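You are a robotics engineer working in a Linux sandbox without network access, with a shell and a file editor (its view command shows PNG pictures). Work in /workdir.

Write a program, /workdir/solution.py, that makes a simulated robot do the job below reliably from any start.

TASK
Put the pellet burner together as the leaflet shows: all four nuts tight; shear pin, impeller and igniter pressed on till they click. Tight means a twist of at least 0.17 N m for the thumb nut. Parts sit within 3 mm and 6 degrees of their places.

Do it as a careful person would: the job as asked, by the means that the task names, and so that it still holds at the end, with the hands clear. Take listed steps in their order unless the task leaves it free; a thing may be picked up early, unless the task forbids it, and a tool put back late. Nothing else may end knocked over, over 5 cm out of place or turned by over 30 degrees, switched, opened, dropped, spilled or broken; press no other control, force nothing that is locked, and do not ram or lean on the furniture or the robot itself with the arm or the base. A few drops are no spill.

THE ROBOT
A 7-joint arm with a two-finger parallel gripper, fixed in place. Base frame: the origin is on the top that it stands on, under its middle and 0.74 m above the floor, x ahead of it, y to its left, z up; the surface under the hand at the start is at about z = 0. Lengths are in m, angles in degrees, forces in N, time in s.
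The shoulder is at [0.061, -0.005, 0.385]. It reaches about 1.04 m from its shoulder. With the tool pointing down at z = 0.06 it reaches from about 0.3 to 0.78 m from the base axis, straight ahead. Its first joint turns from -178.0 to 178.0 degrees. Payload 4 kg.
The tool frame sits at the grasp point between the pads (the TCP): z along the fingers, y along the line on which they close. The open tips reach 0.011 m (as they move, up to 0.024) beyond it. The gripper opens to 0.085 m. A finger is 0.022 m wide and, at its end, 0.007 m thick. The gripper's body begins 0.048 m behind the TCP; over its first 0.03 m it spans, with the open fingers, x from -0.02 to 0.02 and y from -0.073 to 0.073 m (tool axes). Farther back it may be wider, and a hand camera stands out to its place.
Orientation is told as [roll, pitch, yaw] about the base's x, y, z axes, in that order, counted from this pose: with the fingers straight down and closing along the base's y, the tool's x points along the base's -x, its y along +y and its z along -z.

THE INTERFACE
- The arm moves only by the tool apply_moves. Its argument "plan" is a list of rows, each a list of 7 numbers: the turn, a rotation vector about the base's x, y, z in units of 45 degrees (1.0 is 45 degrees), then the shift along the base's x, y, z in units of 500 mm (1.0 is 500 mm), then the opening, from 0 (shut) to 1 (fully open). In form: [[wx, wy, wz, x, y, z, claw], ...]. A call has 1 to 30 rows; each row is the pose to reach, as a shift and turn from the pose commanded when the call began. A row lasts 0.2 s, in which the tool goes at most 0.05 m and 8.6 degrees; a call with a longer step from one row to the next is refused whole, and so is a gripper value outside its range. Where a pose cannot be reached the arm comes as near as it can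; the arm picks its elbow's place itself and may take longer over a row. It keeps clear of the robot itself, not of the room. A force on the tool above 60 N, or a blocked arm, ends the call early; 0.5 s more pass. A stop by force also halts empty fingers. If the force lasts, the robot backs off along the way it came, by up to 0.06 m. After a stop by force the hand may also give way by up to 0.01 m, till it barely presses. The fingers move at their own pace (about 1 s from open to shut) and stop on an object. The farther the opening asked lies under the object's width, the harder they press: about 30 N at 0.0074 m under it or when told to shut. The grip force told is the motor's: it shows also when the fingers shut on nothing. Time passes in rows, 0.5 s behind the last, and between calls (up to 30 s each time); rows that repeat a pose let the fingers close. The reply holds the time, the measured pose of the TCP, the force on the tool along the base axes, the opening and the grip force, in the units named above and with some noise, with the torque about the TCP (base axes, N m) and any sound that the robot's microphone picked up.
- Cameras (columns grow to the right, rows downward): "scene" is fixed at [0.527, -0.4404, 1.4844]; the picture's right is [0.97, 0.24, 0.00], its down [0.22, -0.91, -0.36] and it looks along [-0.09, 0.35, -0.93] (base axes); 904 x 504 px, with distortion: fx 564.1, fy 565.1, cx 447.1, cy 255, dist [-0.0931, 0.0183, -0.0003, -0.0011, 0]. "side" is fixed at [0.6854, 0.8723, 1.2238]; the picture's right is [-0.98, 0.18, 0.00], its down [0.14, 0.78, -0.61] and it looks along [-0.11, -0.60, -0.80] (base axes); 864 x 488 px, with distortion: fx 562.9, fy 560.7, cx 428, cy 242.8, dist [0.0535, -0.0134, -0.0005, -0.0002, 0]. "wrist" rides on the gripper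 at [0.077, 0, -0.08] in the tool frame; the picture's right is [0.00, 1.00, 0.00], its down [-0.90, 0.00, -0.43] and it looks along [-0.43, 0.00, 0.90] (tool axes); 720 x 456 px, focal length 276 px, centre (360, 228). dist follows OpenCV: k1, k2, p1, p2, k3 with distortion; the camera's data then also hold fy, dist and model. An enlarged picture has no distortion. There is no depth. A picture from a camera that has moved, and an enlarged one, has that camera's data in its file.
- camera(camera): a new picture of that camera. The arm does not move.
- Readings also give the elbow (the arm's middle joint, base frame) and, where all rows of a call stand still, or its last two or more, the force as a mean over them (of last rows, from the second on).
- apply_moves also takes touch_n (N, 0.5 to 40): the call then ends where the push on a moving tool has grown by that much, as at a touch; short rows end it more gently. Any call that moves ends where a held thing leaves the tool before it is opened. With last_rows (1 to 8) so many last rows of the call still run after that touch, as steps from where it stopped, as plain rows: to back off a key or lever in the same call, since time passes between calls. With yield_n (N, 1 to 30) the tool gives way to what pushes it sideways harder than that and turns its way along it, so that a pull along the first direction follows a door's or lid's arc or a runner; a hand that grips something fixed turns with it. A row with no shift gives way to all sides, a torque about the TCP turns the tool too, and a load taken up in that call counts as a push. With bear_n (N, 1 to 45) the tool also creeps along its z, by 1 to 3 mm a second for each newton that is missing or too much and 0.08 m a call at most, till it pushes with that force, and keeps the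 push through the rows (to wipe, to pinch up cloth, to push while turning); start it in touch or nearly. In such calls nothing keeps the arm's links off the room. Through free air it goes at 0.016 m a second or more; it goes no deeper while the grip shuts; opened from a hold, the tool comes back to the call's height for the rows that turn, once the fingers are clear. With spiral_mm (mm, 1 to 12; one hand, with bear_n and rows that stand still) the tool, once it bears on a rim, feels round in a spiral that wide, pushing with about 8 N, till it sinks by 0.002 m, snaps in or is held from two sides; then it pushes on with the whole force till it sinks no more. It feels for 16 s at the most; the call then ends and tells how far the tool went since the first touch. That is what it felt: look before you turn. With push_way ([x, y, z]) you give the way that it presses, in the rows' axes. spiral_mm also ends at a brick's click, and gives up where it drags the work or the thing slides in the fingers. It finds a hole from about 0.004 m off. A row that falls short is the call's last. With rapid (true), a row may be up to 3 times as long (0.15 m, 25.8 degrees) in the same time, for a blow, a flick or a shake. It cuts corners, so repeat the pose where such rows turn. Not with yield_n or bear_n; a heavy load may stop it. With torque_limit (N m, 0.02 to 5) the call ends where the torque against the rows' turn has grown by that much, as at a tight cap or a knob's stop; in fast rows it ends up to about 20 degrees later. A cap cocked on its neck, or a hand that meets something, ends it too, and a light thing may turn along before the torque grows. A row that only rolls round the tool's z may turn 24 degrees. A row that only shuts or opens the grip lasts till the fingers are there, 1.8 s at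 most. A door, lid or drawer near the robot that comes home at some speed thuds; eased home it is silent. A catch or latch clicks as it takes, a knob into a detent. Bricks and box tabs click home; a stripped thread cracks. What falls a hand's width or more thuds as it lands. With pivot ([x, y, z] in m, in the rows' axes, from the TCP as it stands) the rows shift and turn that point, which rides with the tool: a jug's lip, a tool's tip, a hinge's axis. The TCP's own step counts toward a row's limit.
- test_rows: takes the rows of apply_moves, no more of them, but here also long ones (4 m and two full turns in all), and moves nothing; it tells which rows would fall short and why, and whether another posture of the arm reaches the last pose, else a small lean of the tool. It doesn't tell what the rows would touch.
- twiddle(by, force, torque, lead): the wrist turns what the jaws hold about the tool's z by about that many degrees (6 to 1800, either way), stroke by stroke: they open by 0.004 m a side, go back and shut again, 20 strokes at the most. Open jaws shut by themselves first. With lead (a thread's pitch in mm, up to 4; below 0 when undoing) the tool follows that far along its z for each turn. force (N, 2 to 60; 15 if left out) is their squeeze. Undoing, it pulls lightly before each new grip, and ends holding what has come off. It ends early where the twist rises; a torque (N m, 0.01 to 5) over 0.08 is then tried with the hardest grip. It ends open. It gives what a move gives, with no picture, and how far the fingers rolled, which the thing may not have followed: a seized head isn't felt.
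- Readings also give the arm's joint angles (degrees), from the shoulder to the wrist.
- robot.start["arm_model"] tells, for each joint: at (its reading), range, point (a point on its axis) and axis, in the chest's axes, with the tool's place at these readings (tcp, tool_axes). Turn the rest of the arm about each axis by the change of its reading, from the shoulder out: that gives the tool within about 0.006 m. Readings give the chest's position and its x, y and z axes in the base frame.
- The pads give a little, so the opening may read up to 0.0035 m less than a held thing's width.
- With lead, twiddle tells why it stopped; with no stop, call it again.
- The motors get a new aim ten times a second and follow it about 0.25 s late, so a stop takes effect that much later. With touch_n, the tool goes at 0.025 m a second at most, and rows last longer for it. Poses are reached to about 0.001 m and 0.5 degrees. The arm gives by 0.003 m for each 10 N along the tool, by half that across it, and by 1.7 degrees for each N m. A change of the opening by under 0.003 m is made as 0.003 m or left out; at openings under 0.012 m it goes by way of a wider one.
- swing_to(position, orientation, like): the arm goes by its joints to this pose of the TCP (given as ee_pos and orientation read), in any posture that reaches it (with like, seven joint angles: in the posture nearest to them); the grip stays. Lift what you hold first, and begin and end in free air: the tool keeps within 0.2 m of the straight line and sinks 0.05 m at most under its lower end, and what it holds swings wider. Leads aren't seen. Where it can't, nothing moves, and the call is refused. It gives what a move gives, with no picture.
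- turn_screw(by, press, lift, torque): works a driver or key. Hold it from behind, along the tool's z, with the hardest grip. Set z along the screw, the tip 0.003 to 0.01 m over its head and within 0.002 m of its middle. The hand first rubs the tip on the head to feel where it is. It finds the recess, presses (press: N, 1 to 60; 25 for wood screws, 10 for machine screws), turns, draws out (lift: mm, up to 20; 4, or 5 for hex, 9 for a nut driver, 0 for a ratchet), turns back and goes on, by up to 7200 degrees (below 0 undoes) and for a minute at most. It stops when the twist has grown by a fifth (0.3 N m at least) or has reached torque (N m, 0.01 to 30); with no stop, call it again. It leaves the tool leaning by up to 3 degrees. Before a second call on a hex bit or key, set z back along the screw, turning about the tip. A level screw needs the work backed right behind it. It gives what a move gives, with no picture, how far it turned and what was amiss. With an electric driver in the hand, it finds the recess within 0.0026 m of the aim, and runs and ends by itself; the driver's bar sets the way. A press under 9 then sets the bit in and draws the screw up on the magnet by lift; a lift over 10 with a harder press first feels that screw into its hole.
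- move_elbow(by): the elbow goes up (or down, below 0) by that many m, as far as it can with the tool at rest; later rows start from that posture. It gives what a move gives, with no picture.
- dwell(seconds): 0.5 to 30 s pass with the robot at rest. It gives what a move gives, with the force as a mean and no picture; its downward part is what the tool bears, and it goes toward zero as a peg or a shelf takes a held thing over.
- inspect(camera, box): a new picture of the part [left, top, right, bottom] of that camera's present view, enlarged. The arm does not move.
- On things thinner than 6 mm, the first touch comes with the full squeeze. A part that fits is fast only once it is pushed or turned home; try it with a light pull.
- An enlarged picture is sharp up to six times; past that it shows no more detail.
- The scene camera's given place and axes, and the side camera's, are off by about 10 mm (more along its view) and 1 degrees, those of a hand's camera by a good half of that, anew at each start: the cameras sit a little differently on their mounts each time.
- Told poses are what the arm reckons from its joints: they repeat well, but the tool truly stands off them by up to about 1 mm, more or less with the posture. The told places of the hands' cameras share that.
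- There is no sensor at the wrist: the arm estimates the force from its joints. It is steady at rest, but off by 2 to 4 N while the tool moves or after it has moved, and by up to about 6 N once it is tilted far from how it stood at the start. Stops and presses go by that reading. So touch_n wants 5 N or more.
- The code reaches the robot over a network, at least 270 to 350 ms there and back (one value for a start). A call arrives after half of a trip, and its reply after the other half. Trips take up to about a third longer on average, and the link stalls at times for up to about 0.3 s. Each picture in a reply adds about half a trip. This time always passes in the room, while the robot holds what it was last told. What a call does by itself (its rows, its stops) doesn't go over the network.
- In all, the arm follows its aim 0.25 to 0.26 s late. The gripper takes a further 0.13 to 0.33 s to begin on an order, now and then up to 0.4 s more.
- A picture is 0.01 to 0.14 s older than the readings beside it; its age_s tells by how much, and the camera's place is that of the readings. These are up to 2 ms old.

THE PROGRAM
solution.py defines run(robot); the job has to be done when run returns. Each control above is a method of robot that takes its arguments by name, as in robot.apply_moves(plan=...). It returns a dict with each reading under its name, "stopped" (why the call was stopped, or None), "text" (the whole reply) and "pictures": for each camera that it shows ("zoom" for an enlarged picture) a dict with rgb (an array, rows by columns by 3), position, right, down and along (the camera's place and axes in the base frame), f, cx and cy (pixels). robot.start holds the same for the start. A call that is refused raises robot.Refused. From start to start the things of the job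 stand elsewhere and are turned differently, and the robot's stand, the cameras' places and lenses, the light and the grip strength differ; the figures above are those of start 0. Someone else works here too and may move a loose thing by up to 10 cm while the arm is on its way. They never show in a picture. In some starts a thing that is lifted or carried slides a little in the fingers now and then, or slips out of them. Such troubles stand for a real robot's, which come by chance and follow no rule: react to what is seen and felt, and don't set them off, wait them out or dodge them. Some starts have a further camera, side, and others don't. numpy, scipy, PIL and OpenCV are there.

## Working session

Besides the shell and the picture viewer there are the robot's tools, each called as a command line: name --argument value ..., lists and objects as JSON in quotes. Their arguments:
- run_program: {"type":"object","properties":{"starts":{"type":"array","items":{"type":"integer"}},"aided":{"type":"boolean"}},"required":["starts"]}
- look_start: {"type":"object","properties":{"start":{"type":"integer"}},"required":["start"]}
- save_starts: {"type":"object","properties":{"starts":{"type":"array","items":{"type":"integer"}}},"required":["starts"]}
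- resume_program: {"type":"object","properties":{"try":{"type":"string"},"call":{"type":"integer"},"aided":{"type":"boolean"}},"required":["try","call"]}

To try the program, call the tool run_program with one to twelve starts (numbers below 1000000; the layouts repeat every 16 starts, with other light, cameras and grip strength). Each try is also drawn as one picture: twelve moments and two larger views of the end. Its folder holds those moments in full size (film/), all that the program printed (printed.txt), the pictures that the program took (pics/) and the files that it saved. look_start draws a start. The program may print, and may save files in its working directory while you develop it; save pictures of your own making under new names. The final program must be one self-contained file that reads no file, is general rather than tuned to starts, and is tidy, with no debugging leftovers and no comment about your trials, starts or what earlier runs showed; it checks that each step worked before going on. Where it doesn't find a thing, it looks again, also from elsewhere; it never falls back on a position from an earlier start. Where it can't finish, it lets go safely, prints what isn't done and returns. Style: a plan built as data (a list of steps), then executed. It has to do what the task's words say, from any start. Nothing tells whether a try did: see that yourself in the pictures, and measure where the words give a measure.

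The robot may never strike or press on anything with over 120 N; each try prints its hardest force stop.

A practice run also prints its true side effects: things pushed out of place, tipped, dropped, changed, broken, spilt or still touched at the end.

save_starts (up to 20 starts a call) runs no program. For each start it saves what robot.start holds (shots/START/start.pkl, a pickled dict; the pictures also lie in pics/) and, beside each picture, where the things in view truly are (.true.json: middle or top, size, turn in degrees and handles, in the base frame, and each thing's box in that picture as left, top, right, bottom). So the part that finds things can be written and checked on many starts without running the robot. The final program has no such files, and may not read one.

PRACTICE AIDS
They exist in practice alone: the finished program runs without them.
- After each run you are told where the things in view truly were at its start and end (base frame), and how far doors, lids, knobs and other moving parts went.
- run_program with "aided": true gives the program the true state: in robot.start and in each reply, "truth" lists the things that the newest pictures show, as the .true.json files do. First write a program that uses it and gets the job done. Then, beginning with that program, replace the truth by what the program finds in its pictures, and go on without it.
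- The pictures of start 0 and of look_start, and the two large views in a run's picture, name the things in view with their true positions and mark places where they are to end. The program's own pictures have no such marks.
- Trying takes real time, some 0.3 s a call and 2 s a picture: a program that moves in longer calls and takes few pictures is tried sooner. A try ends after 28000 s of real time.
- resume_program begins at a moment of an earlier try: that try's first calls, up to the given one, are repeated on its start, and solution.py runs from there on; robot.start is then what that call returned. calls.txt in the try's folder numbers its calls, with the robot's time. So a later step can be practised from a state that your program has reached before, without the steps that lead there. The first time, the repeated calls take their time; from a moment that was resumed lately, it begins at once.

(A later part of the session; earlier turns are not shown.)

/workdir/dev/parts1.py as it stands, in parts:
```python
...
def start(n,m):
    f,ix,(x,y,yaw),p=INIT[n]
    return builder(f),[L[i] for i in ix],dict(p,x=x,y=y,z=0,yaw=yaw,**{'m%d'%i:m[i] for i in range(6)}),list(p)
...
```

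```bash
cd /workdir && cat src/e_arm.py src/f_bench.py
```

```text
# ---------------------------------------------------------------- the arm

FINGERS_DOWN = np.diag([-1.0, 1.0, -1.0])
FULL_OPENING = 0.085
WRIST_LENGTH, UPPER_ARM, FOREARM = 0.3095, 0.4208, 0.3144
NEAREST, FARTHEST = 0.2455, 0.72     # from the shoulder to the wrist


class Trouble(Exception):
    """Something did not go as meant; the step is taken up anew."""


class Kinematics:
    """The arm with its elbow up."""

    def __init__(self, start):
        model, chest = start['arm_model'], np.array(start['chest position'])
        self.at = np.array(model['at'])
        self.points, self.axes = np.array(model['point']) + chest, unit(model['axis'])
        self.tool = pose(np.array(model['tcp']) + chest, Rotation.from_matrix(np.array(model['tool_axes']).T).as_matrix())
        self.shoulder = np.r_[self.points[0, :2], self.points[1, 2]]

    def forward(self, joints):
        """The tool's pose, and a point on each joint's axis with its direction."""
        R, t, points, axes = np.eye(3), np.zeros(3), np.zeros((7, 3)), np.zeros((7, 3))
        for j in range(7):
            points[j], axes[j] = R @ self.points[j] + t, R @ self.axes[j]
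            R = R @ turn(self.axes[j] * (joints[j] - self.at[j]))
            t = points[j] - R @ self.points[j]
        return pose(t, R) @ self.tool, points, axes

    def bearing(self, point):
        return np.degrees(np.arctan2(point[1] - self.shoulder[1], point[0] - self.shoulder[0]))

    def stretch(self, T):
        """Distance from the shoulder to the wrist."""
        return np.linalg.norm(T[:3, 3] - WRIST_LENGTH * T[:3, 2] - self.shoulder)

    def posture(self, T):
        """Joint angles for this tool pose, or for the nearest one within reach; the joints' ranges are not heeded."""
        wrist = T[:3, 3] - WRIST_LENGTH * T[:3, 2]
        a, b, d = UPPER_ARM, FOREARM, np.clip(self.stretch(T), 0.2, 0.73)
        lean = np.arccos(unit(wrist - self.shoulder)[2]) - np.arccos((a * a + d * d - b * b) / (2 * a * d))
        elbow = np.pi - np.arccos((a * a + b * b - d * d) / (2 * a * b))
        joints = np.array([self.bearing(wrist), np.degrees(lean), 0, np.degrees(elbow), 0, 0, 0])
        M = self.forward(joints)[0][:3, :3].T @ T[:3, :3]
        joints[4:] = -np.degrees([np.arctan2(-M[1, 2], -M[0, 2]), -np.arccos(np.clip(M[2, 2], -1, 1)),
                                  np.arctan2(-M[2, 1], M[2, 0])])
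        return joints

    def strain(self, T):
        """How near this tool pose takes the arm to its limits: 0 at ease, inf beyond them."""
        d = self.stretch(T)
        if not NEAREST < d < FARTHEST:
            return np.inf
        q = np.abs(self.posture(T))
        if q[0] > 150 or q[4] > 100 or not 5 < q[5] < 110 or q[6] > 165:
            return np.inf
        excess = [(NEAREST + 0.008 - d) / 0.006, (d - FARTHEST + 0.025) / 0.02, (q[4] - 50) / 40, (12 - q[5]) / 7,
                  (q[6] - 125) / 25]
        return q[6] / 400 + np.maximum(excess, 0).sum()

    def within_reach(self, T):
        """The pose moved in or out until the arm reaches it."""
        outward = heading(self.bearing(T[:3, 3] - WRIST_LENGTH * T[:3, 2]))
        for _ in range(40):
            d = self.stretch(T)
            T = shifted(T, outward * 0.005 * (int(d < NEAREST) - int(d > FARTHEST)))
        return T


def hand_pose(place, camera_side, lean=0.0):
    """The tool at place, fingers down, its camera on the side of that heading, the fingers leaning towards it."""
    return pose(place, turn([0, 0, camera_side + 180]) @ turn([0, lean, 0]) @ FINGERS_DOWN)


def between(A, B, share):
    return pose(A[:3, 3] + share * (B[:3, 3] - A[:3, 3]), turn(share * turn_of(B @ inverse(A))) @ A[:3, :3])


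def strides(path, step, angle):
    """Poses along a path, evenly spaced so that no stride is longer than step or angle."""
    costs = [max(apart(A, B) / step, np.linalg.norm(turn_of(B @ inverse(A))) / angle, 1e-6) for A, B in zip(path, path[1:])]
    ends = np.cumsum(costs)
    marks = np.linspace(0, ends[-1], int(np.ceil(ends[-1])) + 1)[1:]
    legs = np.minimum(np.searchsorted(ends, marks), len(costs) - 1)
    return [between(path[k], path[k + 1], 1 - (ends[k] - mark) / costs[k]) for k, mark in zip(legs, marks)]


class Arm:
    """Moves and readings, in the frame of the wrist camera's told poses."""

    def __init__(self, robot):
        self.robot, self.kinematics = robot, Kinematics(robot.start)
        self.mount, self.offset, self.opening = np.eye(4), np.zeros(3), robot.start['grip_width']
        self.heard = ''
        self.note(robot.start)

    def note(self, reply):
        rotation = Rotation.from_euler('xyz', reply['orientation'], degrees=True).as_matrix() @ FINGERS_DOWN
        self.aim = self.tool = pose(np.array(reply['ee_pos']) + self.offset, rotation)
        self.reply, self.stopped, self.joints = reply, reply['stopped'], np.array(reply['joint angles'])
        self.width, self.force = reply['grip_width'], np.array(reply['force'])
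        self.heard += reply['text'].lower()
        return reply

    def call(self, control, **arguments):
        try:
            return self.note(getattr(self.robot, control)(**arguments))
        except self.robot.Refused as refusal:
            raise Trouble(f'{control} was refused: {refusal}')

    def send(self, poses, **options):
        """One call through these poses.  The commanded pose is not told, so it is kept track of as aim."""
        share = float(np.clip(self.opening / FULL_OPENING, 0, 1))
        turns = [turn_of(T @ inverse(self.aim)) for T in poses]
        rows = [[*map(float, w / 45), *map(float, (T[:3, 3] - self.aim[:3, 3]) / 0.5), share] for w, T in zip(turns, poses)]
        self.call('apply_moves', plan=rows, **options)
        if not self.stopped and apart(self.tool, poses[-1]) < 1.5 * MM:
            self.aim = between(poses[-1], self.tool, 0.2)

    def follow(self, path, step=0.045, angle=8.0, **options):
        """Goes along the poses of a path; False if the move was stopped."""
        poses = strides([self.aim, *path], step, angle)
        while poses:
            turned = [np.linalg.norm(turn_of(T @ inverse(self.aim))) > 160 for T in poses[:30]]
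            count = turned.index(True) if any(turned) else len(turned)
            self.send(poses[:count], **options)
            if self.stopped:
                return False
            poses = strides([self.aim, *poses[count:]], step * 1.05, angle * 1.05) if poses[count:] else []
        return True

    def swing(self, T):
        angles = Rotation.from_matrix(T[:3, :3] @ FINGERS_DOWN).as_euler('xyz', degrees=True)
        self.call('swing_to', position=T[:3, 3].tolist(), orientation=angles.tolist(), like=self.kinematics.posture(T).tolist())

    def raise_elbow(self):
        """Brings back an elbow that has swung out sideways."""
        wrist = self.tool[:3, 3] - WRIST_LENGTH * self.tool[:3, 2]
        sideways = heading(self.kinematics.bearing(wrist) + 90) @ (self.reply['elbow'] - self.kinematics.shoulder)
        if abs(sideways) > 0.07:
            self.call('move_elbow', by=0.3)

    def grip(self, opening):
        self.opening = opening
        self.send([self.aim])

    def holds(self):
        return self.reply['grip_force'] > 5 and self.width > self.opening + 1.5 * MM

    def view(self, picture):
        view = View(picture, self.mount, self.width)
        change = 0.3 * (view.tool[:3, 3] - self.tool[:3, 3])
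        self.offset, self.tool, self.aim = self.offset + change, shifted(self.tool, change), shifted(self.aim, change)
        return view

    def enlarged(self, low, high):
        return self.robot.inspect(camera='wrist', box=[float(v) for v in (*low, *high)])['pictures']['zoom']

    def look(self, points=None, margin=0.0):
        """A wrist picture, enlarged round the given points if there are any."""
        if points is not None:
            camera = Camera(self.tool @ WRIST_CAMERA, self.mount, self.width)
            uv, room = camera.project(points), margin / np.maximum(camera.local(points)[:, 2:], 0.02) * WRIST_F
            low, high = np.clip((uv - room).min(0), 0, WRIST_SIZE), np.clip((uv + room).max(0), 0, WRIST_SIZE)
            half = WRIST_SIZE / min(5.0, (WRIST_SIZE / np.maximum(high - low, 1)).min()) / 2
            if half[0] < 0.43 * WRIST_SIZE[0]:
                middle = np.clip((low + high) / 2, half, WRIST_SIZE - half)
                return self.view(self.enlarged(middle - half, middle + half))
        return self.view(self.robot.camera(camera='wrist')['pictures']['wrist'])

    def panorama(self):
        """The whole wrist picture at twice its size, put together from four enlargements."""
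        half = WRIST_SIZE / 2
        tiles = [[self.enlarged(half * (x, y), half * (x + 1, y + 1)) for x in (0, 1)] for y in (0, 1)]
        return self.view({**tiles[0][0], 'rgb': np.vstack([np.hstack([tile['rgb'] for tile in row]) for row in tiles])})
# ---------------------------------------------------------------- what is where, and what the arm would touch

@dataclass(eq=False)
class Thing:
    kind: Kind
    pose: np.ndarray
    score: float = 1.0
    seated: np.ndarray = None      # its pose on the chassis once it is fitted

    @property
    def body(self):
        return self.kind.model, self.pose

    @property
    def middle(self):
        return apply(self.pose, self.kind.model.middle)

    @property
    def corners(self):
        return apply(self.pose, self.kind.model.wire)


CORNER_PICKS = np.array(list(itertools.product((0, 1), (2, 3), (4, 5))))


def gap(boxes, frame, bodies, most):
    """The least distance, up to most, from boxes (rows of x0, x1, y0, y1, z0, z1 in frame) to (model, pose) pairs."""
    low, high = boxes[:, 0::2], boxes[:, 1::2]
    outer_low, outer_high = low.min(0) - most, high.max(0) + most
    corners, back = boxes[:, CORNER_PICKS].reshape(-1, 3), inverse(frame)
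    for model, T in bodies:
        M = back @ T
        middle = apply(M, model.middle)
        if np.linalg.norm(middle - np.clip(middle, outer_low, outer_high)) > model.radius:
            continue
        most = min(most, model.distance(apply(inverse(M), corners)).min())
        points = apply(M, model.wire)
        points = points[np.all((points > outer_low) & (points < outer_high), axis=1)][:, None]
        if len(points):
            over = np.maximum(low - points, points - high)
            most = min(most, (np.linalg.norm(np.maximum(over, 0), axis=2) + np.minimum(over.max(2), 0)).min())
    return most


def link(start, end, radius):
    """A box round a link of the arm, and its frame."""
    z = unit(end - start)
    y = unit(np.cross(UP + 1e-6, z))
    boxes = np.array([[-radius, radius, -radius, radius, -radius, np.linalg.norm(end - start) + radius]])
    return boxes, pose(start, np.stack([np.cross(y, z), y, z], 1))


def bounds(model):
    return np.stack([model.wire.min(0), model.wire.max(0)], 1).reshape(1, 6)


class Bench:
    def __init__(self, kinematics, chassis):
        self.kinematics, self.chassis, self.leaflet, self.things = kinematics, chassis, None, []

    def named(self, name, fitted=False):
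        return [thing for thing in self.things if thing.kind.name == name and (thing.seated is not None) == fitted]

    def loose(self):
        return [thing for thing in self.things if thing.seated is None]

    def place_chassis(self, T):
        self.chassis = T
        for thing in self.things:
            if thing.seated is not None:
                thing.pose = T @ thing.seated

    def furniture(self):
        return [(CHASSIS, self.chassis), (BASE, np.eye(4))] + [(LEAFLET, self.leaflet)] * (self.leaflet is not None)

    def bodies(self, but=()):
        return self.furniture() + [thing.body for thing in self.things if thing not in but]

    def obstacles(self, but=()):
        handles = [(MUG_HANDLE, mug.pose) for mug in self.named('mug')]
        return self.bodies(but) + handles + [(ROOM, self.chassis)]

    def spots(self, step):
        """Places on the table within the arm's reach."""
        spots = apply(self.chassis, grid(0.64, 0.43, 0, step=step) + [0, 0.012, -DECK * MM]) * [1, 1, 0]
        return spots[np.linalg.norm(spots - self.kinematics.shoulder, axis=1) < 1.08]

    def hand_gap(self, tool, opening, but=(), most=0.008):
        return gap(hand_boxes(opening) * MM, tool, self.obstacles(but), most)

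    def arm_gap(self, tool, most=0.02):
        joints = self.kinematics.forward(self.kinematics.posture(tool))[1]
        tall = [(ROOM, self.chassis)] + self.furniture()[2:]
        return min(gap(*link(joints[a], joints[b], 0.055), tall, most) for a, b in ((1, 3), (3, 5)))


# ---------------------------------------------------------------- choosing a hold

LEANS = (0, 2, 5, 8, 12, 16, 20, 25, 30, 35, 40, 45)
PAD_HALF_WIDTH = 11.0


@dataclass
class Hold:
    """A tool pose in a part's frame, the width of the part there and the opening to come with."""
    tool: np.ndarray
    width: float
    cost: float
    opening: float = FULL_OPENING


def tool_tilt(R):
    return np.degrees(np.arccos(np.clip(-R[2, 2], -1, 1)))


def possible_holds(thing):
    """Holds whose finger tips stay above the table and above the lowest place that the part allows."""
    R, holds = thing.pose[:3, :3], []
    for grip in thing.kind.grips:
        centre, width = np.array(grip.centre, float), grip.width * MM
        height = max(apply(thing.pose, centre * MM)[2] / MM - 2.0, grip.depth)
        for side, roll, lean in itertools.product(grip.headings, grip.rolls, {*LEANS, *(-x for x in LEANS)}):
            axes = turn([roll, 0, 0]) @ hand_pose(centre, side + 90, lean)[:3, :3]
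            down, sine, cosine = -(R @ axes)[2], np.sin(np.radians(lean)), np.cos(np.radians(lean))
            if down[2] < 0.6 or abs(down[1]) > (0.65 if len(grip.rolls) > 1 else 0.12):
                continue
            aside = np.array([0, -4, 4, -7, 7])
            depth = np.minimum((grip.depth - PAD_HALF_WIDTH * abs(sine) - aside * sine) / cosine, grip.depth)
            over_table = height - PAD_HALF_WIDTH * abs(down[0]) + aside * down[0] - abs(down[1]) * (grip.width / 2 + 10)
            depth = np.minimum(depth, over_table / down[2])
            best = np.argmax(np.minimum(depth, 5) + 0.2 * depth - 0.25 * abs(aside))
            if depth[best] > 0.8:
                place = centre * MM + axes @ [-aside[best] * MM, 0, depth[best] * MM - tip_reach(width)]
                cost = grip.cost + (abs(lean) + abs(roll) + tool_tilt(R @ axes)) / 24
                holds.append(Hold(pose(place, axes), width, cost))
    return sorted(holds, key=lambda hold: hold.cost)


def backed(tool, distance):
    return shifted(tool, -distance * tool[:3, 2])


def hover_over(thing, tool):
    """The tool drawn back along its fingers until it has the thing in full view."""
    reach = (thing.corners - tool[:3, 3]) @ tool[:3, 2]
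    return backed(tool, max(0.06, 0.045 - reach.min()))


def pick_cost(bench, thing, hold):
    """What speaks against taking the thing with this hold, and the opening to come with."""
    tool = thing.pose @ hold.tool
    hover = hover_over(thing, tool)
    cost = max(bench.kinematics.strain(tool), bench.kinematics.strain(hover))
    if np.isfinite(cost) and bench.arm_gap(tool) > 0.01:
        for extra, play in enumerate((7, 4.5, 2.5)):
            opening = min(hold.width + 2 * play * MM, FULL_OPENING)
            least = bench.hand_gap(tool, opening, [thing])
            if least > 0.8 * MM and gap(hand_boxes(opening) * MM, tool, [thing.body], MM) > 0.5 * MM:
                way = min(bench.hand_gap(between(tool, hover, share), opening, [thing]) for share in (0.25, 0.5, 0.75, 1))
                if way > (4 - 1.5 * extra) * MM:
                    return cost + extra + max(0, 5 - way / MM) / 4, opening
    return np.inf, None


def set_cost(bench, thing, tool, width, rise):
    """What speaks against letting go of the thing with the tool there after a descent by rise, and the opening for it."""
    cost = max(bench.kinematics.strain(tool), bench.kinematics.strain(shifted(tool, rise * UP)))
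    if np.isfinite(cost) and bench.arm_gap(tool) > 0.01:
        for extra, play in enumerate((5, 2.5)):
            opening = min(width + 2 * play * MM, FULL_OPENING)
            poses = [(tool, width), (tool, opening), (backed(tool, 0.015), opening), (backed(tool, 0.04), opening)]
            least = min(bench.hand_gap(T, span, [thing]) for T, span in poses)
            if least > (1.2 - 0.7 * extra) * MM:
                return cost + 0.7 * extra + max(0, 4 - least / MM) / 4, opening
    return np.inf, None


def turned_alike(kind, target):
    """The poses in which a part of this kind sits the same as at target."""
    step = 15 if kind.period <= 60 else kind.period
    return [target @ pose(yaw=yaw) for yaw in np.arange(0, 360, step)]


def cheapest(options, further_cost):
    """Of (cost, option) pairs, the (cost, option, detail) that is cheapest with its further cost; None if none will do."""
    best = (np.inf, None, None)
    for cost, option in sorted(options, key=lambda pair: pair[0]):
        if cost >= best[0]:
            break
        more, detail = further_cost(option)
        if cost + more < best[0]:
            best = (cost + more, option, detail)
    return best if np.isfinite(best[0]) else None
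```

```bash
cd /workdir && cat dev/lib.py dev/build.sh dev/z_small.py dev/z_survey.py dev/det.py dev/det2.py dev/cal.py dev/mont.py; ls runs | head -50
```

```text
import pickle,sys,glob,time,json,os
for f in sorted(glob.glob('/workdir/src/[a-y]_*.py')): exec(compile(open(f).read(),f,'exec'))
from mont import mont
np.set_printoptions(precision=3,suppress=True,linewidth=170)
def draw(view,items,gamma=0.75,others=()):
    im=(255*(view.rgb/255.)**gamma).astype(np.uint8)
    for k,(model,T) in enumerate(items):
        pts,_=outline(model,T,view,3*view.pixel(apply(T,model.middle)),others)
        for u in view.project(apply(T,pts)): im[int(u[1]),int(u[0])]=[(0,255,0),(255,0,255),(255,255,0)][k%3]
    return im
def show(T): return f"({T[0,3]*1e3:.2f} {T[1,3]*1e3:.2f} {T[2,3]*1e3:.2f} | {np.round(turn_of(pose(yaw=-yaw_of(T))@T)[:2],2)} yaw {yaw_of(T):.2f})"
import re
def loadpic(png):
    d=json.load(open(png[:-4]+'.json')); d['rgb']=cv2.imread(png)[:,:,::-1].copy(); return d
def runpics(folder):
    return [(os.path.basename(p)[:-4],loadpic(p)) for p in sorted(glob.glob(folder+'/pics/*.png')) if not os.path.basename(p).startswith('000')]
def surveydir(k): return sorted(glob.glob(f'/workdir/runs/00[678]_start{k}'))[-1]
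def truth(k):
    out=[]
    for f in sorted(glob.glob(f'/workdir/shots/{k}/pics/*.true.json')):
        for t in json.load(open(f))['things']:
            if not any(o['name']==t['name'] and o['centre']==t['centre'] for o in out): out.append(t)
    return out
def mosaics(k):
    """survey views emulated as 2x mosaics"""
    cal=pickle.load(open('/workdir/dev/cal.pkl','rb')); P=[p for n,p in runpics(surveydir(k))]; out=[]
    for s in range(4):
        full=dict(P[5*s]); im=cv2.resize(full['rgb'],None,fx=2,fy=2,interpolation=cv2.INTER_CUBIC)
        for t in P[5*s+1:5*s+5]:
            z=2*full['f']/t['f']; A=np.array([[z,0,2*full['cx']-z*t['cx']+0.5*z-0.5],[0,z,2*full['cy']-z*t['cy']+0.5*z-0.5]])
            w=cv2.warpAffine(t['rgb'],A,(1440,912),flags=cv2.INTER_LINEAR); m=cv2.warpAffine(np.full((456,720),255,np.uint8),A,(1440,912))>254
            im[m]=w[m]
        full.update(rgb=im,f=2*full['f'],cx=2*full['cx'],cy=2*full['cy']); out.append(View(full,cal[k][1],0.085))
    return cal[k][0],out
#!/bin/bash
# usage: build.sh [extra dev file ...]   concatenates src/[a-y]_*.py (+ extras) into solution.py
cd /workdir
python - "$@" <<'PY'
import glob,sys
files=sorted(glob.glob('src/[a-y]_*.py'))+sys.argv[1:]
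open('solution.py','w').write('\n\n\n'.join(open(f).read().strip('\n') for f in files)+'\n')
PY
python -m py_compile solution.py && wc -l solution.py
def run(robot):
    arm = Arm(robot)
    k = arm.kinematics
    T = hand_pose([0.36, -0.05, 0.2], -10)
    arm.call('swing_to', position=[float(v) for v in T[:3, 3]],
             orientation=[float(v) for v in Rotation.from_matrix(T[:3, :3] @ FINGERS_DOWN).as_euler('xyz', degrees=True)],
             like=[float(v) for v in k.solve(T)])
    cmd = T[:3, 3].copy()
    def mv(d, n=1, rest=0, g=1.0, **kw):
        nonlocal cmd
        d = np.array(d) * MM
        rows = [[0, 0, 0, *map(float, d * (i + 1) / n / 0.5), g] for i in range(n)]
        t = arm.reply['t']
        arm.call('apply_moves', plan=rows + rows[-1:] * rest, **kw)
        cmd = cmd + d
        print(d / MM, n, rest, kw, 'err', ((arm.tool[:3, 3] - cmd) / MM).round(1), turn_of(arm.tool @ inverse(T)).round(1), arm.force.round(1), round(arm.reply['t'] - t, 1), arm.width)
    mv([0, 0, 0]); mv([0, 0, 0]); mv([0.5, 0, 0]); mv([0.5, 0, 0]); mv([-0.5, 0, 0]); mv([0, 1, 0]); mv([0, -1, 0]); mv([0, -0.3, 0]); mv([0, 0, 0], rest=3)
    mv([0, 0, -5], 2); mv([0, 0, -5], 2); mv([0, 0, -10], 4, touch_n=6); mv([0, 0, 20], 1); mv([0, 0, -20], 8, touch_n=6); mv([0, 0, 20], 1);  mv([0, 0, -20], 2); mv([0, 0, 20], 1)
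    mv([40, 0, 0]); mv([-40, 0, 0]); mv([0, 40, 0]); mv([0, -40, 0]); mv([0, 0, -10], 4, touch_n=6); mv([0, 0, -10], 4, touch_n=6)
    mv([0, 0, 0], g=0.5); mv([0, 0, 0], g=0.0); mv([0, 0, 20], 4, g=0.3); mv([0, 0, 0], g=0.3)
    print(arm.reply['text'])
    print(arm.call('move_elbow', by=0.3)['text'])
    print(robot.test_rows(plan=[[0, 0, 0, -0.3, 0, -0.2, 1]]))
def route(arm, goal):
    k = arm.kinematics
    a, b = k.solve(arm.tool, 0), k.solve(goal)
    return [k.forward(a + s * (b - a))[0] for s in np.linspace(0, 1, 13)[1:-1]] + [goal]


def run(robot):
    import time
    t0 = time.time()
    arm = Arm(robot)
    k = arm.kinematics
    def station(bearing, r):
        return hand_pose(k.shoulder * [1, 1, 0] + r * heading(bearing) + 0.48 * UP, bearing, 25.5)
    T = station(0, 0.32)
    arm.call('swing_to', position=[float(v) for v in T[:3, 3]],
             orientation=[float(v) for v in Rotation.from_matrix(T[:3, :3] @ FINGERS_DOWN).as_euler('xyz', degrees=True)],
             like=[float(v) for v in k.solve(T)])
    arm.follow([T], rest=1)
    view = arm.look()
    chassis, score = find_chassis(view)
    print('CHASSIS', chassis[:3, 3].round(4), round(yaw_of(chassis), 1), round(score, 2), arm.reply['joint angles'], round(time.time() - t0, 1))
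    spots = apply(chassis, grid(0.62, 0.38, 0, step=0.04) - [0, 0.02, 0.04])
    r = np.linalg.norm(spots[:, :2] - k.shoulder[:2], axis=1)
    spots = spots[(r > 0.13) & (r < 0.98) & (spots[:, 0] > -0.12)]
    options = [station(b, r) for b in range(-100, 101, 10) for r in (0.22, 0.32, 0.44, 0.56)]
    options = [T for T in options if k.solve(T) is not None and apply(inverse(chassis), T[:3, 3])[1] < 0.2
               and abs(apply(inverse(chassis), T[:3, 3])[0]) < 0.55]
    def covers(T):
        C = T @ WRIST_CAMERA
        q = apply(inverse(C), spots)
        u, v = q[:, 0] / q[:, 2], q[:, 1] / q[:, 2]
        return (abs(u) < 0.75) & (v > -0.7) & (v < 0.2) & ~CHASSIS.hides(apply(inverse(chassis), C[:3, 3]), apply(inverse(chassis), spots))
    def tiles():
        for x in (85, 360):
            for y in (0, 130):
                robot.inspect(camera='wrist', box=[x, y, x + 276, y + 175])
    tiles()
    left = ~covers(T)
    for n in range(3):
        T = max(options, key=lambda T: (covers(T) & left).sum())
        left &= ~covers(T)
        arm.follow(route(arm, T), rest=1)
        print('station', T[:3, 3].round(3), left.sum(), len(left), apart(arm.tool, T).__round__(4), arm.reply['joint angles'], arm.stopped)
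        arm.look()
        tiles()
    b = k.bearing(chassis[:3, 3])
    for side, z in ((-100, 0.27), (0, 0.2), (100, 0.22)):
        for out in np.arange(0, 0.1, 0.01):
            T = hand_pose(chassis[:3, 3] * [1, 1, 0] + z * UP + out * heading(b), b + side)
            if k.solve(T) is not None:
                break
        arm.follow(route(arm, T), rest=1)
        print('calib', T[:3, 3].round(3), (1e3 * (arm.tool[:3, 3] - T[:3, 3])).round(1), turn_of(arm.tool @ inverse(T)).round(2), arm.reply['joint angles'], arm.stopped)
        arm.look()
    print('T', arm.reply['t'], time.time() - t0)
from lib import *
NAMES={'fire pot':'pot','flame spreader':'spreader','combustion fan':'fan','fan guard':'guard','auger motor':'motor','nylon bearing':'bearing','auger':'auger','auger cover':'cover','pellet funnel':'funnel','thumb nut':'nut','cooling impeller':'impeller'}
def one(k):
    C,V=mosaics(k); t0=time.time()
    LF=find_leaflet(C,V); others=[(CHASSIS,C),(leaflet_model(),LF),(base_model(),np.eye(4))]
    out=[]
    for vi,v in enumerate(V):
        spots=apply(C,grid(0.64,0.43,0,step=0.004)+[0,0.012,-0.06])
        spots=spots[v.inside(v.project(spots),5)]; spots=spots[np.linalg.norm(spots[:,:2]-v.eye[:2],axis=1)<0.55]
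        free=~v.covered(others+[v.fingers]); spots=spots[mask_at(free,v.project(spots+0.015*UP))]
        masks=colour_masks(v,spots[::50])
        for kind in KINDS.values():
            for s,T in search(kind,at_mm(0,0,17 if kind.name=='auger' else 0),v,masks,spots,others): out.append((s,kind.name,T,vi))
    return k,LF,out,time.time()-t0
if __name__=='__main__':
    from multiprocessing import Pool
    cv2.setNumThreads(1)
    R=Pool(2).map(one,list(map(int,sys.argv[1:])))
    pickle.dump(R,open('det.pkl','wb'))
from det import *
R=pickle.load(open('det.pkl','rb')); cal=pickle.load(open('cal.pkl','rb'))
tr={};fa={}
for k,LF,out,t in R:
    print(k,show(inverse(cal[k][0])@LF),round(t))
    TR=[(NAMES[t['name']],t) for t in truth(k) if t['name'] in NAMES]
    a=[t for t in truth(k) if t['name']=='igniter rod'][0]; b=[t for t in truth(k) if t['name']=='shear pin'][0]
    TR.append(('stand',dict(centre=(np.array(a['centre'])+b['centre'])/2,yaw=a['yaw'])))
    used=set()
    for n,t in TR:
        K=KINDS[n]; c=[i for i,(s,m,T,vi) in enumerate(out) if m==n and np.linalg.norm(apply(T,K.model.middle)[:2]-t['centre'][:2])<0.008 and (K.period==0 or abs(wrap(yaw_of(T)-t['yaw'],K.period))<8)]
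        used|=set(c); tr.setdefault(n,[]).append((max([out[i][0] for i in c]+[0]),k))
    for n in KINDS:
        fa.setdefault(n,[]).append((max([s for i,(s,m,T,vi) in enumerate(out) if m==n and i not in used]+[0]),k))
f=lambda L:' '.join(f'{s:.2f}/{k}' for s,k in L)
for n in KINDS: print(f'{n:9} true',f(sorted(tr.get(n,[]))[:4]),' med %.2f'%np.median([s for s,k in tr.get(n,[(0,0)])]),'| false',f(sorted(fa[n])[::-1][:4]), '| min',f(sorted(fa[n])[:2]) if n in('rest','mug') else '')
from lib import *
res={}
for k in range(16):
    P=[p for n,p in runpics(surveydir(k)) if 'wrist' in n]
    V=[View(p,np.eye(4),0.085) for p in P]
    t=time.time()
    F=[find_chassis(v) for v in V[:4]]
    C=max(F,key=lambda f:f[1])[0]
    print(k,[(round(f[1],2),round(apart(f[0],C)*1e3),round(wrap(yaw_of(f[0])-yaw_of(C)))) for f in F],round(time.time()-t,1))
    if k==15: res[k]=(pose([*C[:2,3],0.06],yaw=yaw_of(C)),np.eye(4)); continue
    C=pose([*C[:2,3],0.06],yaw=yaw_of(C))
    fits=[fit_chassis(v,C,0.028) for v in V]
    sc=np.array([match(CHASSIS,T,[v])[0] for v,T in zip(V,fits)])
    use=[i for i in range(len(V)) if sc[i]>0.5 and match(CHASSIS,fits[i],[V[i]])[1]>0.6]
    C1,M1=calibrate([V[i] for i in use],[fits[i] for i in use])
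    for v in V: v.set_mount(M1)
    off=[(refine(CHASSIS,C1,[v],spread(10,10,0.01,.01,.01,2),(6,5,4,3,2,2))[:2,3]-C1[:2,3])*1e3 for v in V]
    print('  ',show(C1),M1[:3,3]*1e3,turn_of(M1).round(2),sc.round(2),np.linalg.norm(off,axis=1).round(1))
    res[k]=(C1,M1)
pickle.dump(res,open('cal.pkl','wb'))
import cv2,numpy as np
def mont(ims,cols,path,scale=1,gamma=1.0,labels=None):
    ims=[np.ascontiguousarray(i) for i in ims]
    H=max(i.shape[0] for i in ims);W=max(i.shape[1] for i in ims)
    rows=(len(ims)+cols-1)//cols
    o=np.zeros((rows*H,cols*W,3),np.uint8)
    for k,i in enumerate(ims):
        if gamma!=1: i=(255*(i/255.)**gamma).astype(np.uint8)
        else: i=i.copy()
        if labels: cv2.putText(i,str(labels[k]),(5,20),0,0.6,(0,255,0),1)
        o[(k//cols)*H:(k//cols)*H+i.shape[0],(k%cols)*W:(k%cols)*W+i.shape[1]]=i
    if scale!=1: o=cv2.resize(o,None,fx=scale,fy=scale,interpolation=cv2.INTER_AREA if scale<1 else cv2.INTER_CUBIC)
    cv2.imwrite(path,o[:,:,::-1])
002_start0
003_start1
004_start1
005_start1
006_start0
006_start1
006_start2
006_start3
007_start10
007_start11
007_start12
007_start13
007_start14
007_start15
007_start4
007_start5
007_start6
007_start7
007_start8
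007_start9
008_start1
```

View /workdir/start0/pics/000_scene.png

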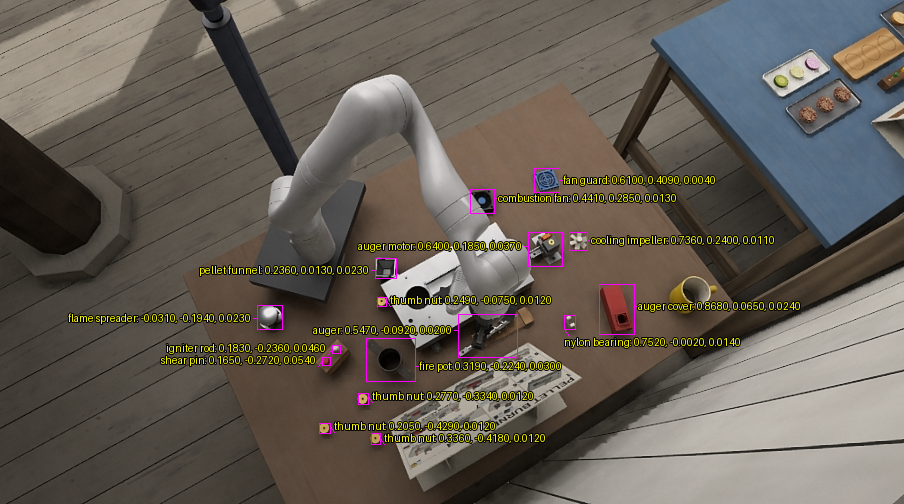

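```bash
cd /workdir && head -30 runs/007_start10/calls.txt | cut -c1-220; python - <<'E'
import pickle
s=pickle.load(open('shots/10/start.pkl','rb'))
print(s['arm_model']['range'], s['ee_pos'], s['joint angles'])
E
cat shots/0/pics/000_scene.true.json | head -c 900
```

```text
1 7.0 s swing_to
2 8.2 s apply_moves
3 8.6 s camera
4 12.1 s inspect
5 12.6 s inspect
6 13.0 s inspect
7 13.5 s inspect
8 16.5 s apply_moves
9 16.8 s camera
10 17.3 s inspect
11 17.8 s inspect
12 18.2 s inspect
13 18.7 s inspect
14 22.1 s apply_moves
15 22.4 s camera
16 22.9 s inspect
17 23.4 s inspect
18 23.8 s inspect
19 24.3 s inspect
20 27.7 s apply_moves
21 28.0 s camera
22 28.5 s inspect
23 28.9 s inspect
24 29.5 s inspect
25 29.9 s inspect
26 34.7 s apply_moves
27 35.0 s camera
28 38.8 s apply_moves
29 39.1 s camera
30 42.9 s apply_moves
[[-175.0, 175.0], [-126.0, 126.0], [-175.0, 175.0], [2.0, 145.0], [-175.0, 175.0], [-117.0, 117.0], [-175.0, 175.0]] [0.3641, 0.4247, 0.2903] [50.1, 34.6, -7.0, 80.5, 4.4, 65.1, 122.2]
{"time_s": 0.0, "things": [{"name": "fire pot", "centre": [0.319, -0.224, 0.03], "size": [0.062, 0.148, 0.059], "yaw": 66.0, "tilt": 0, "foot_top_z": [0.0, 0.059], "box": [366, 338, 415, 381]}, {"name": "flame spreader", "centre": [-0.031, -0.194, 0.023], "size": [0.062, 0.062, 0.046], "yaw": 45.0, "tilt": 0, "foot_top_z": [0.0, 0.046], "box": [257, 305, 282, 329]}, {"name": "combustion fan", "centre": [0.441, 0.285, 0.013], "size": [0.06, 0.06, 0.025], "yaw": -157.0, "tilt": 0, "foot_top_z": [0.0, 0.025], "box": [470, 189, 494, 213]}, {"name": "fan guard", "centre": [0.61, 0.409, 0.004], "size": [0.06, 0.06, 0.008], "yaw": -59.0, "tilt": 0, "foot_top_z": [0.0, 0.008], "box": [534, 168, 559, 192]}, {"name": "auger motor", "centre": [0.64, 0.185, 0.037], "size": [0.078, 0.092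, 0.074], "yaw": -135.0, "tilt": 0, "foot_top_z": [0.0, 0.074], "box": [528, 232, 562, 266]}, {"name": "nylon beari
```

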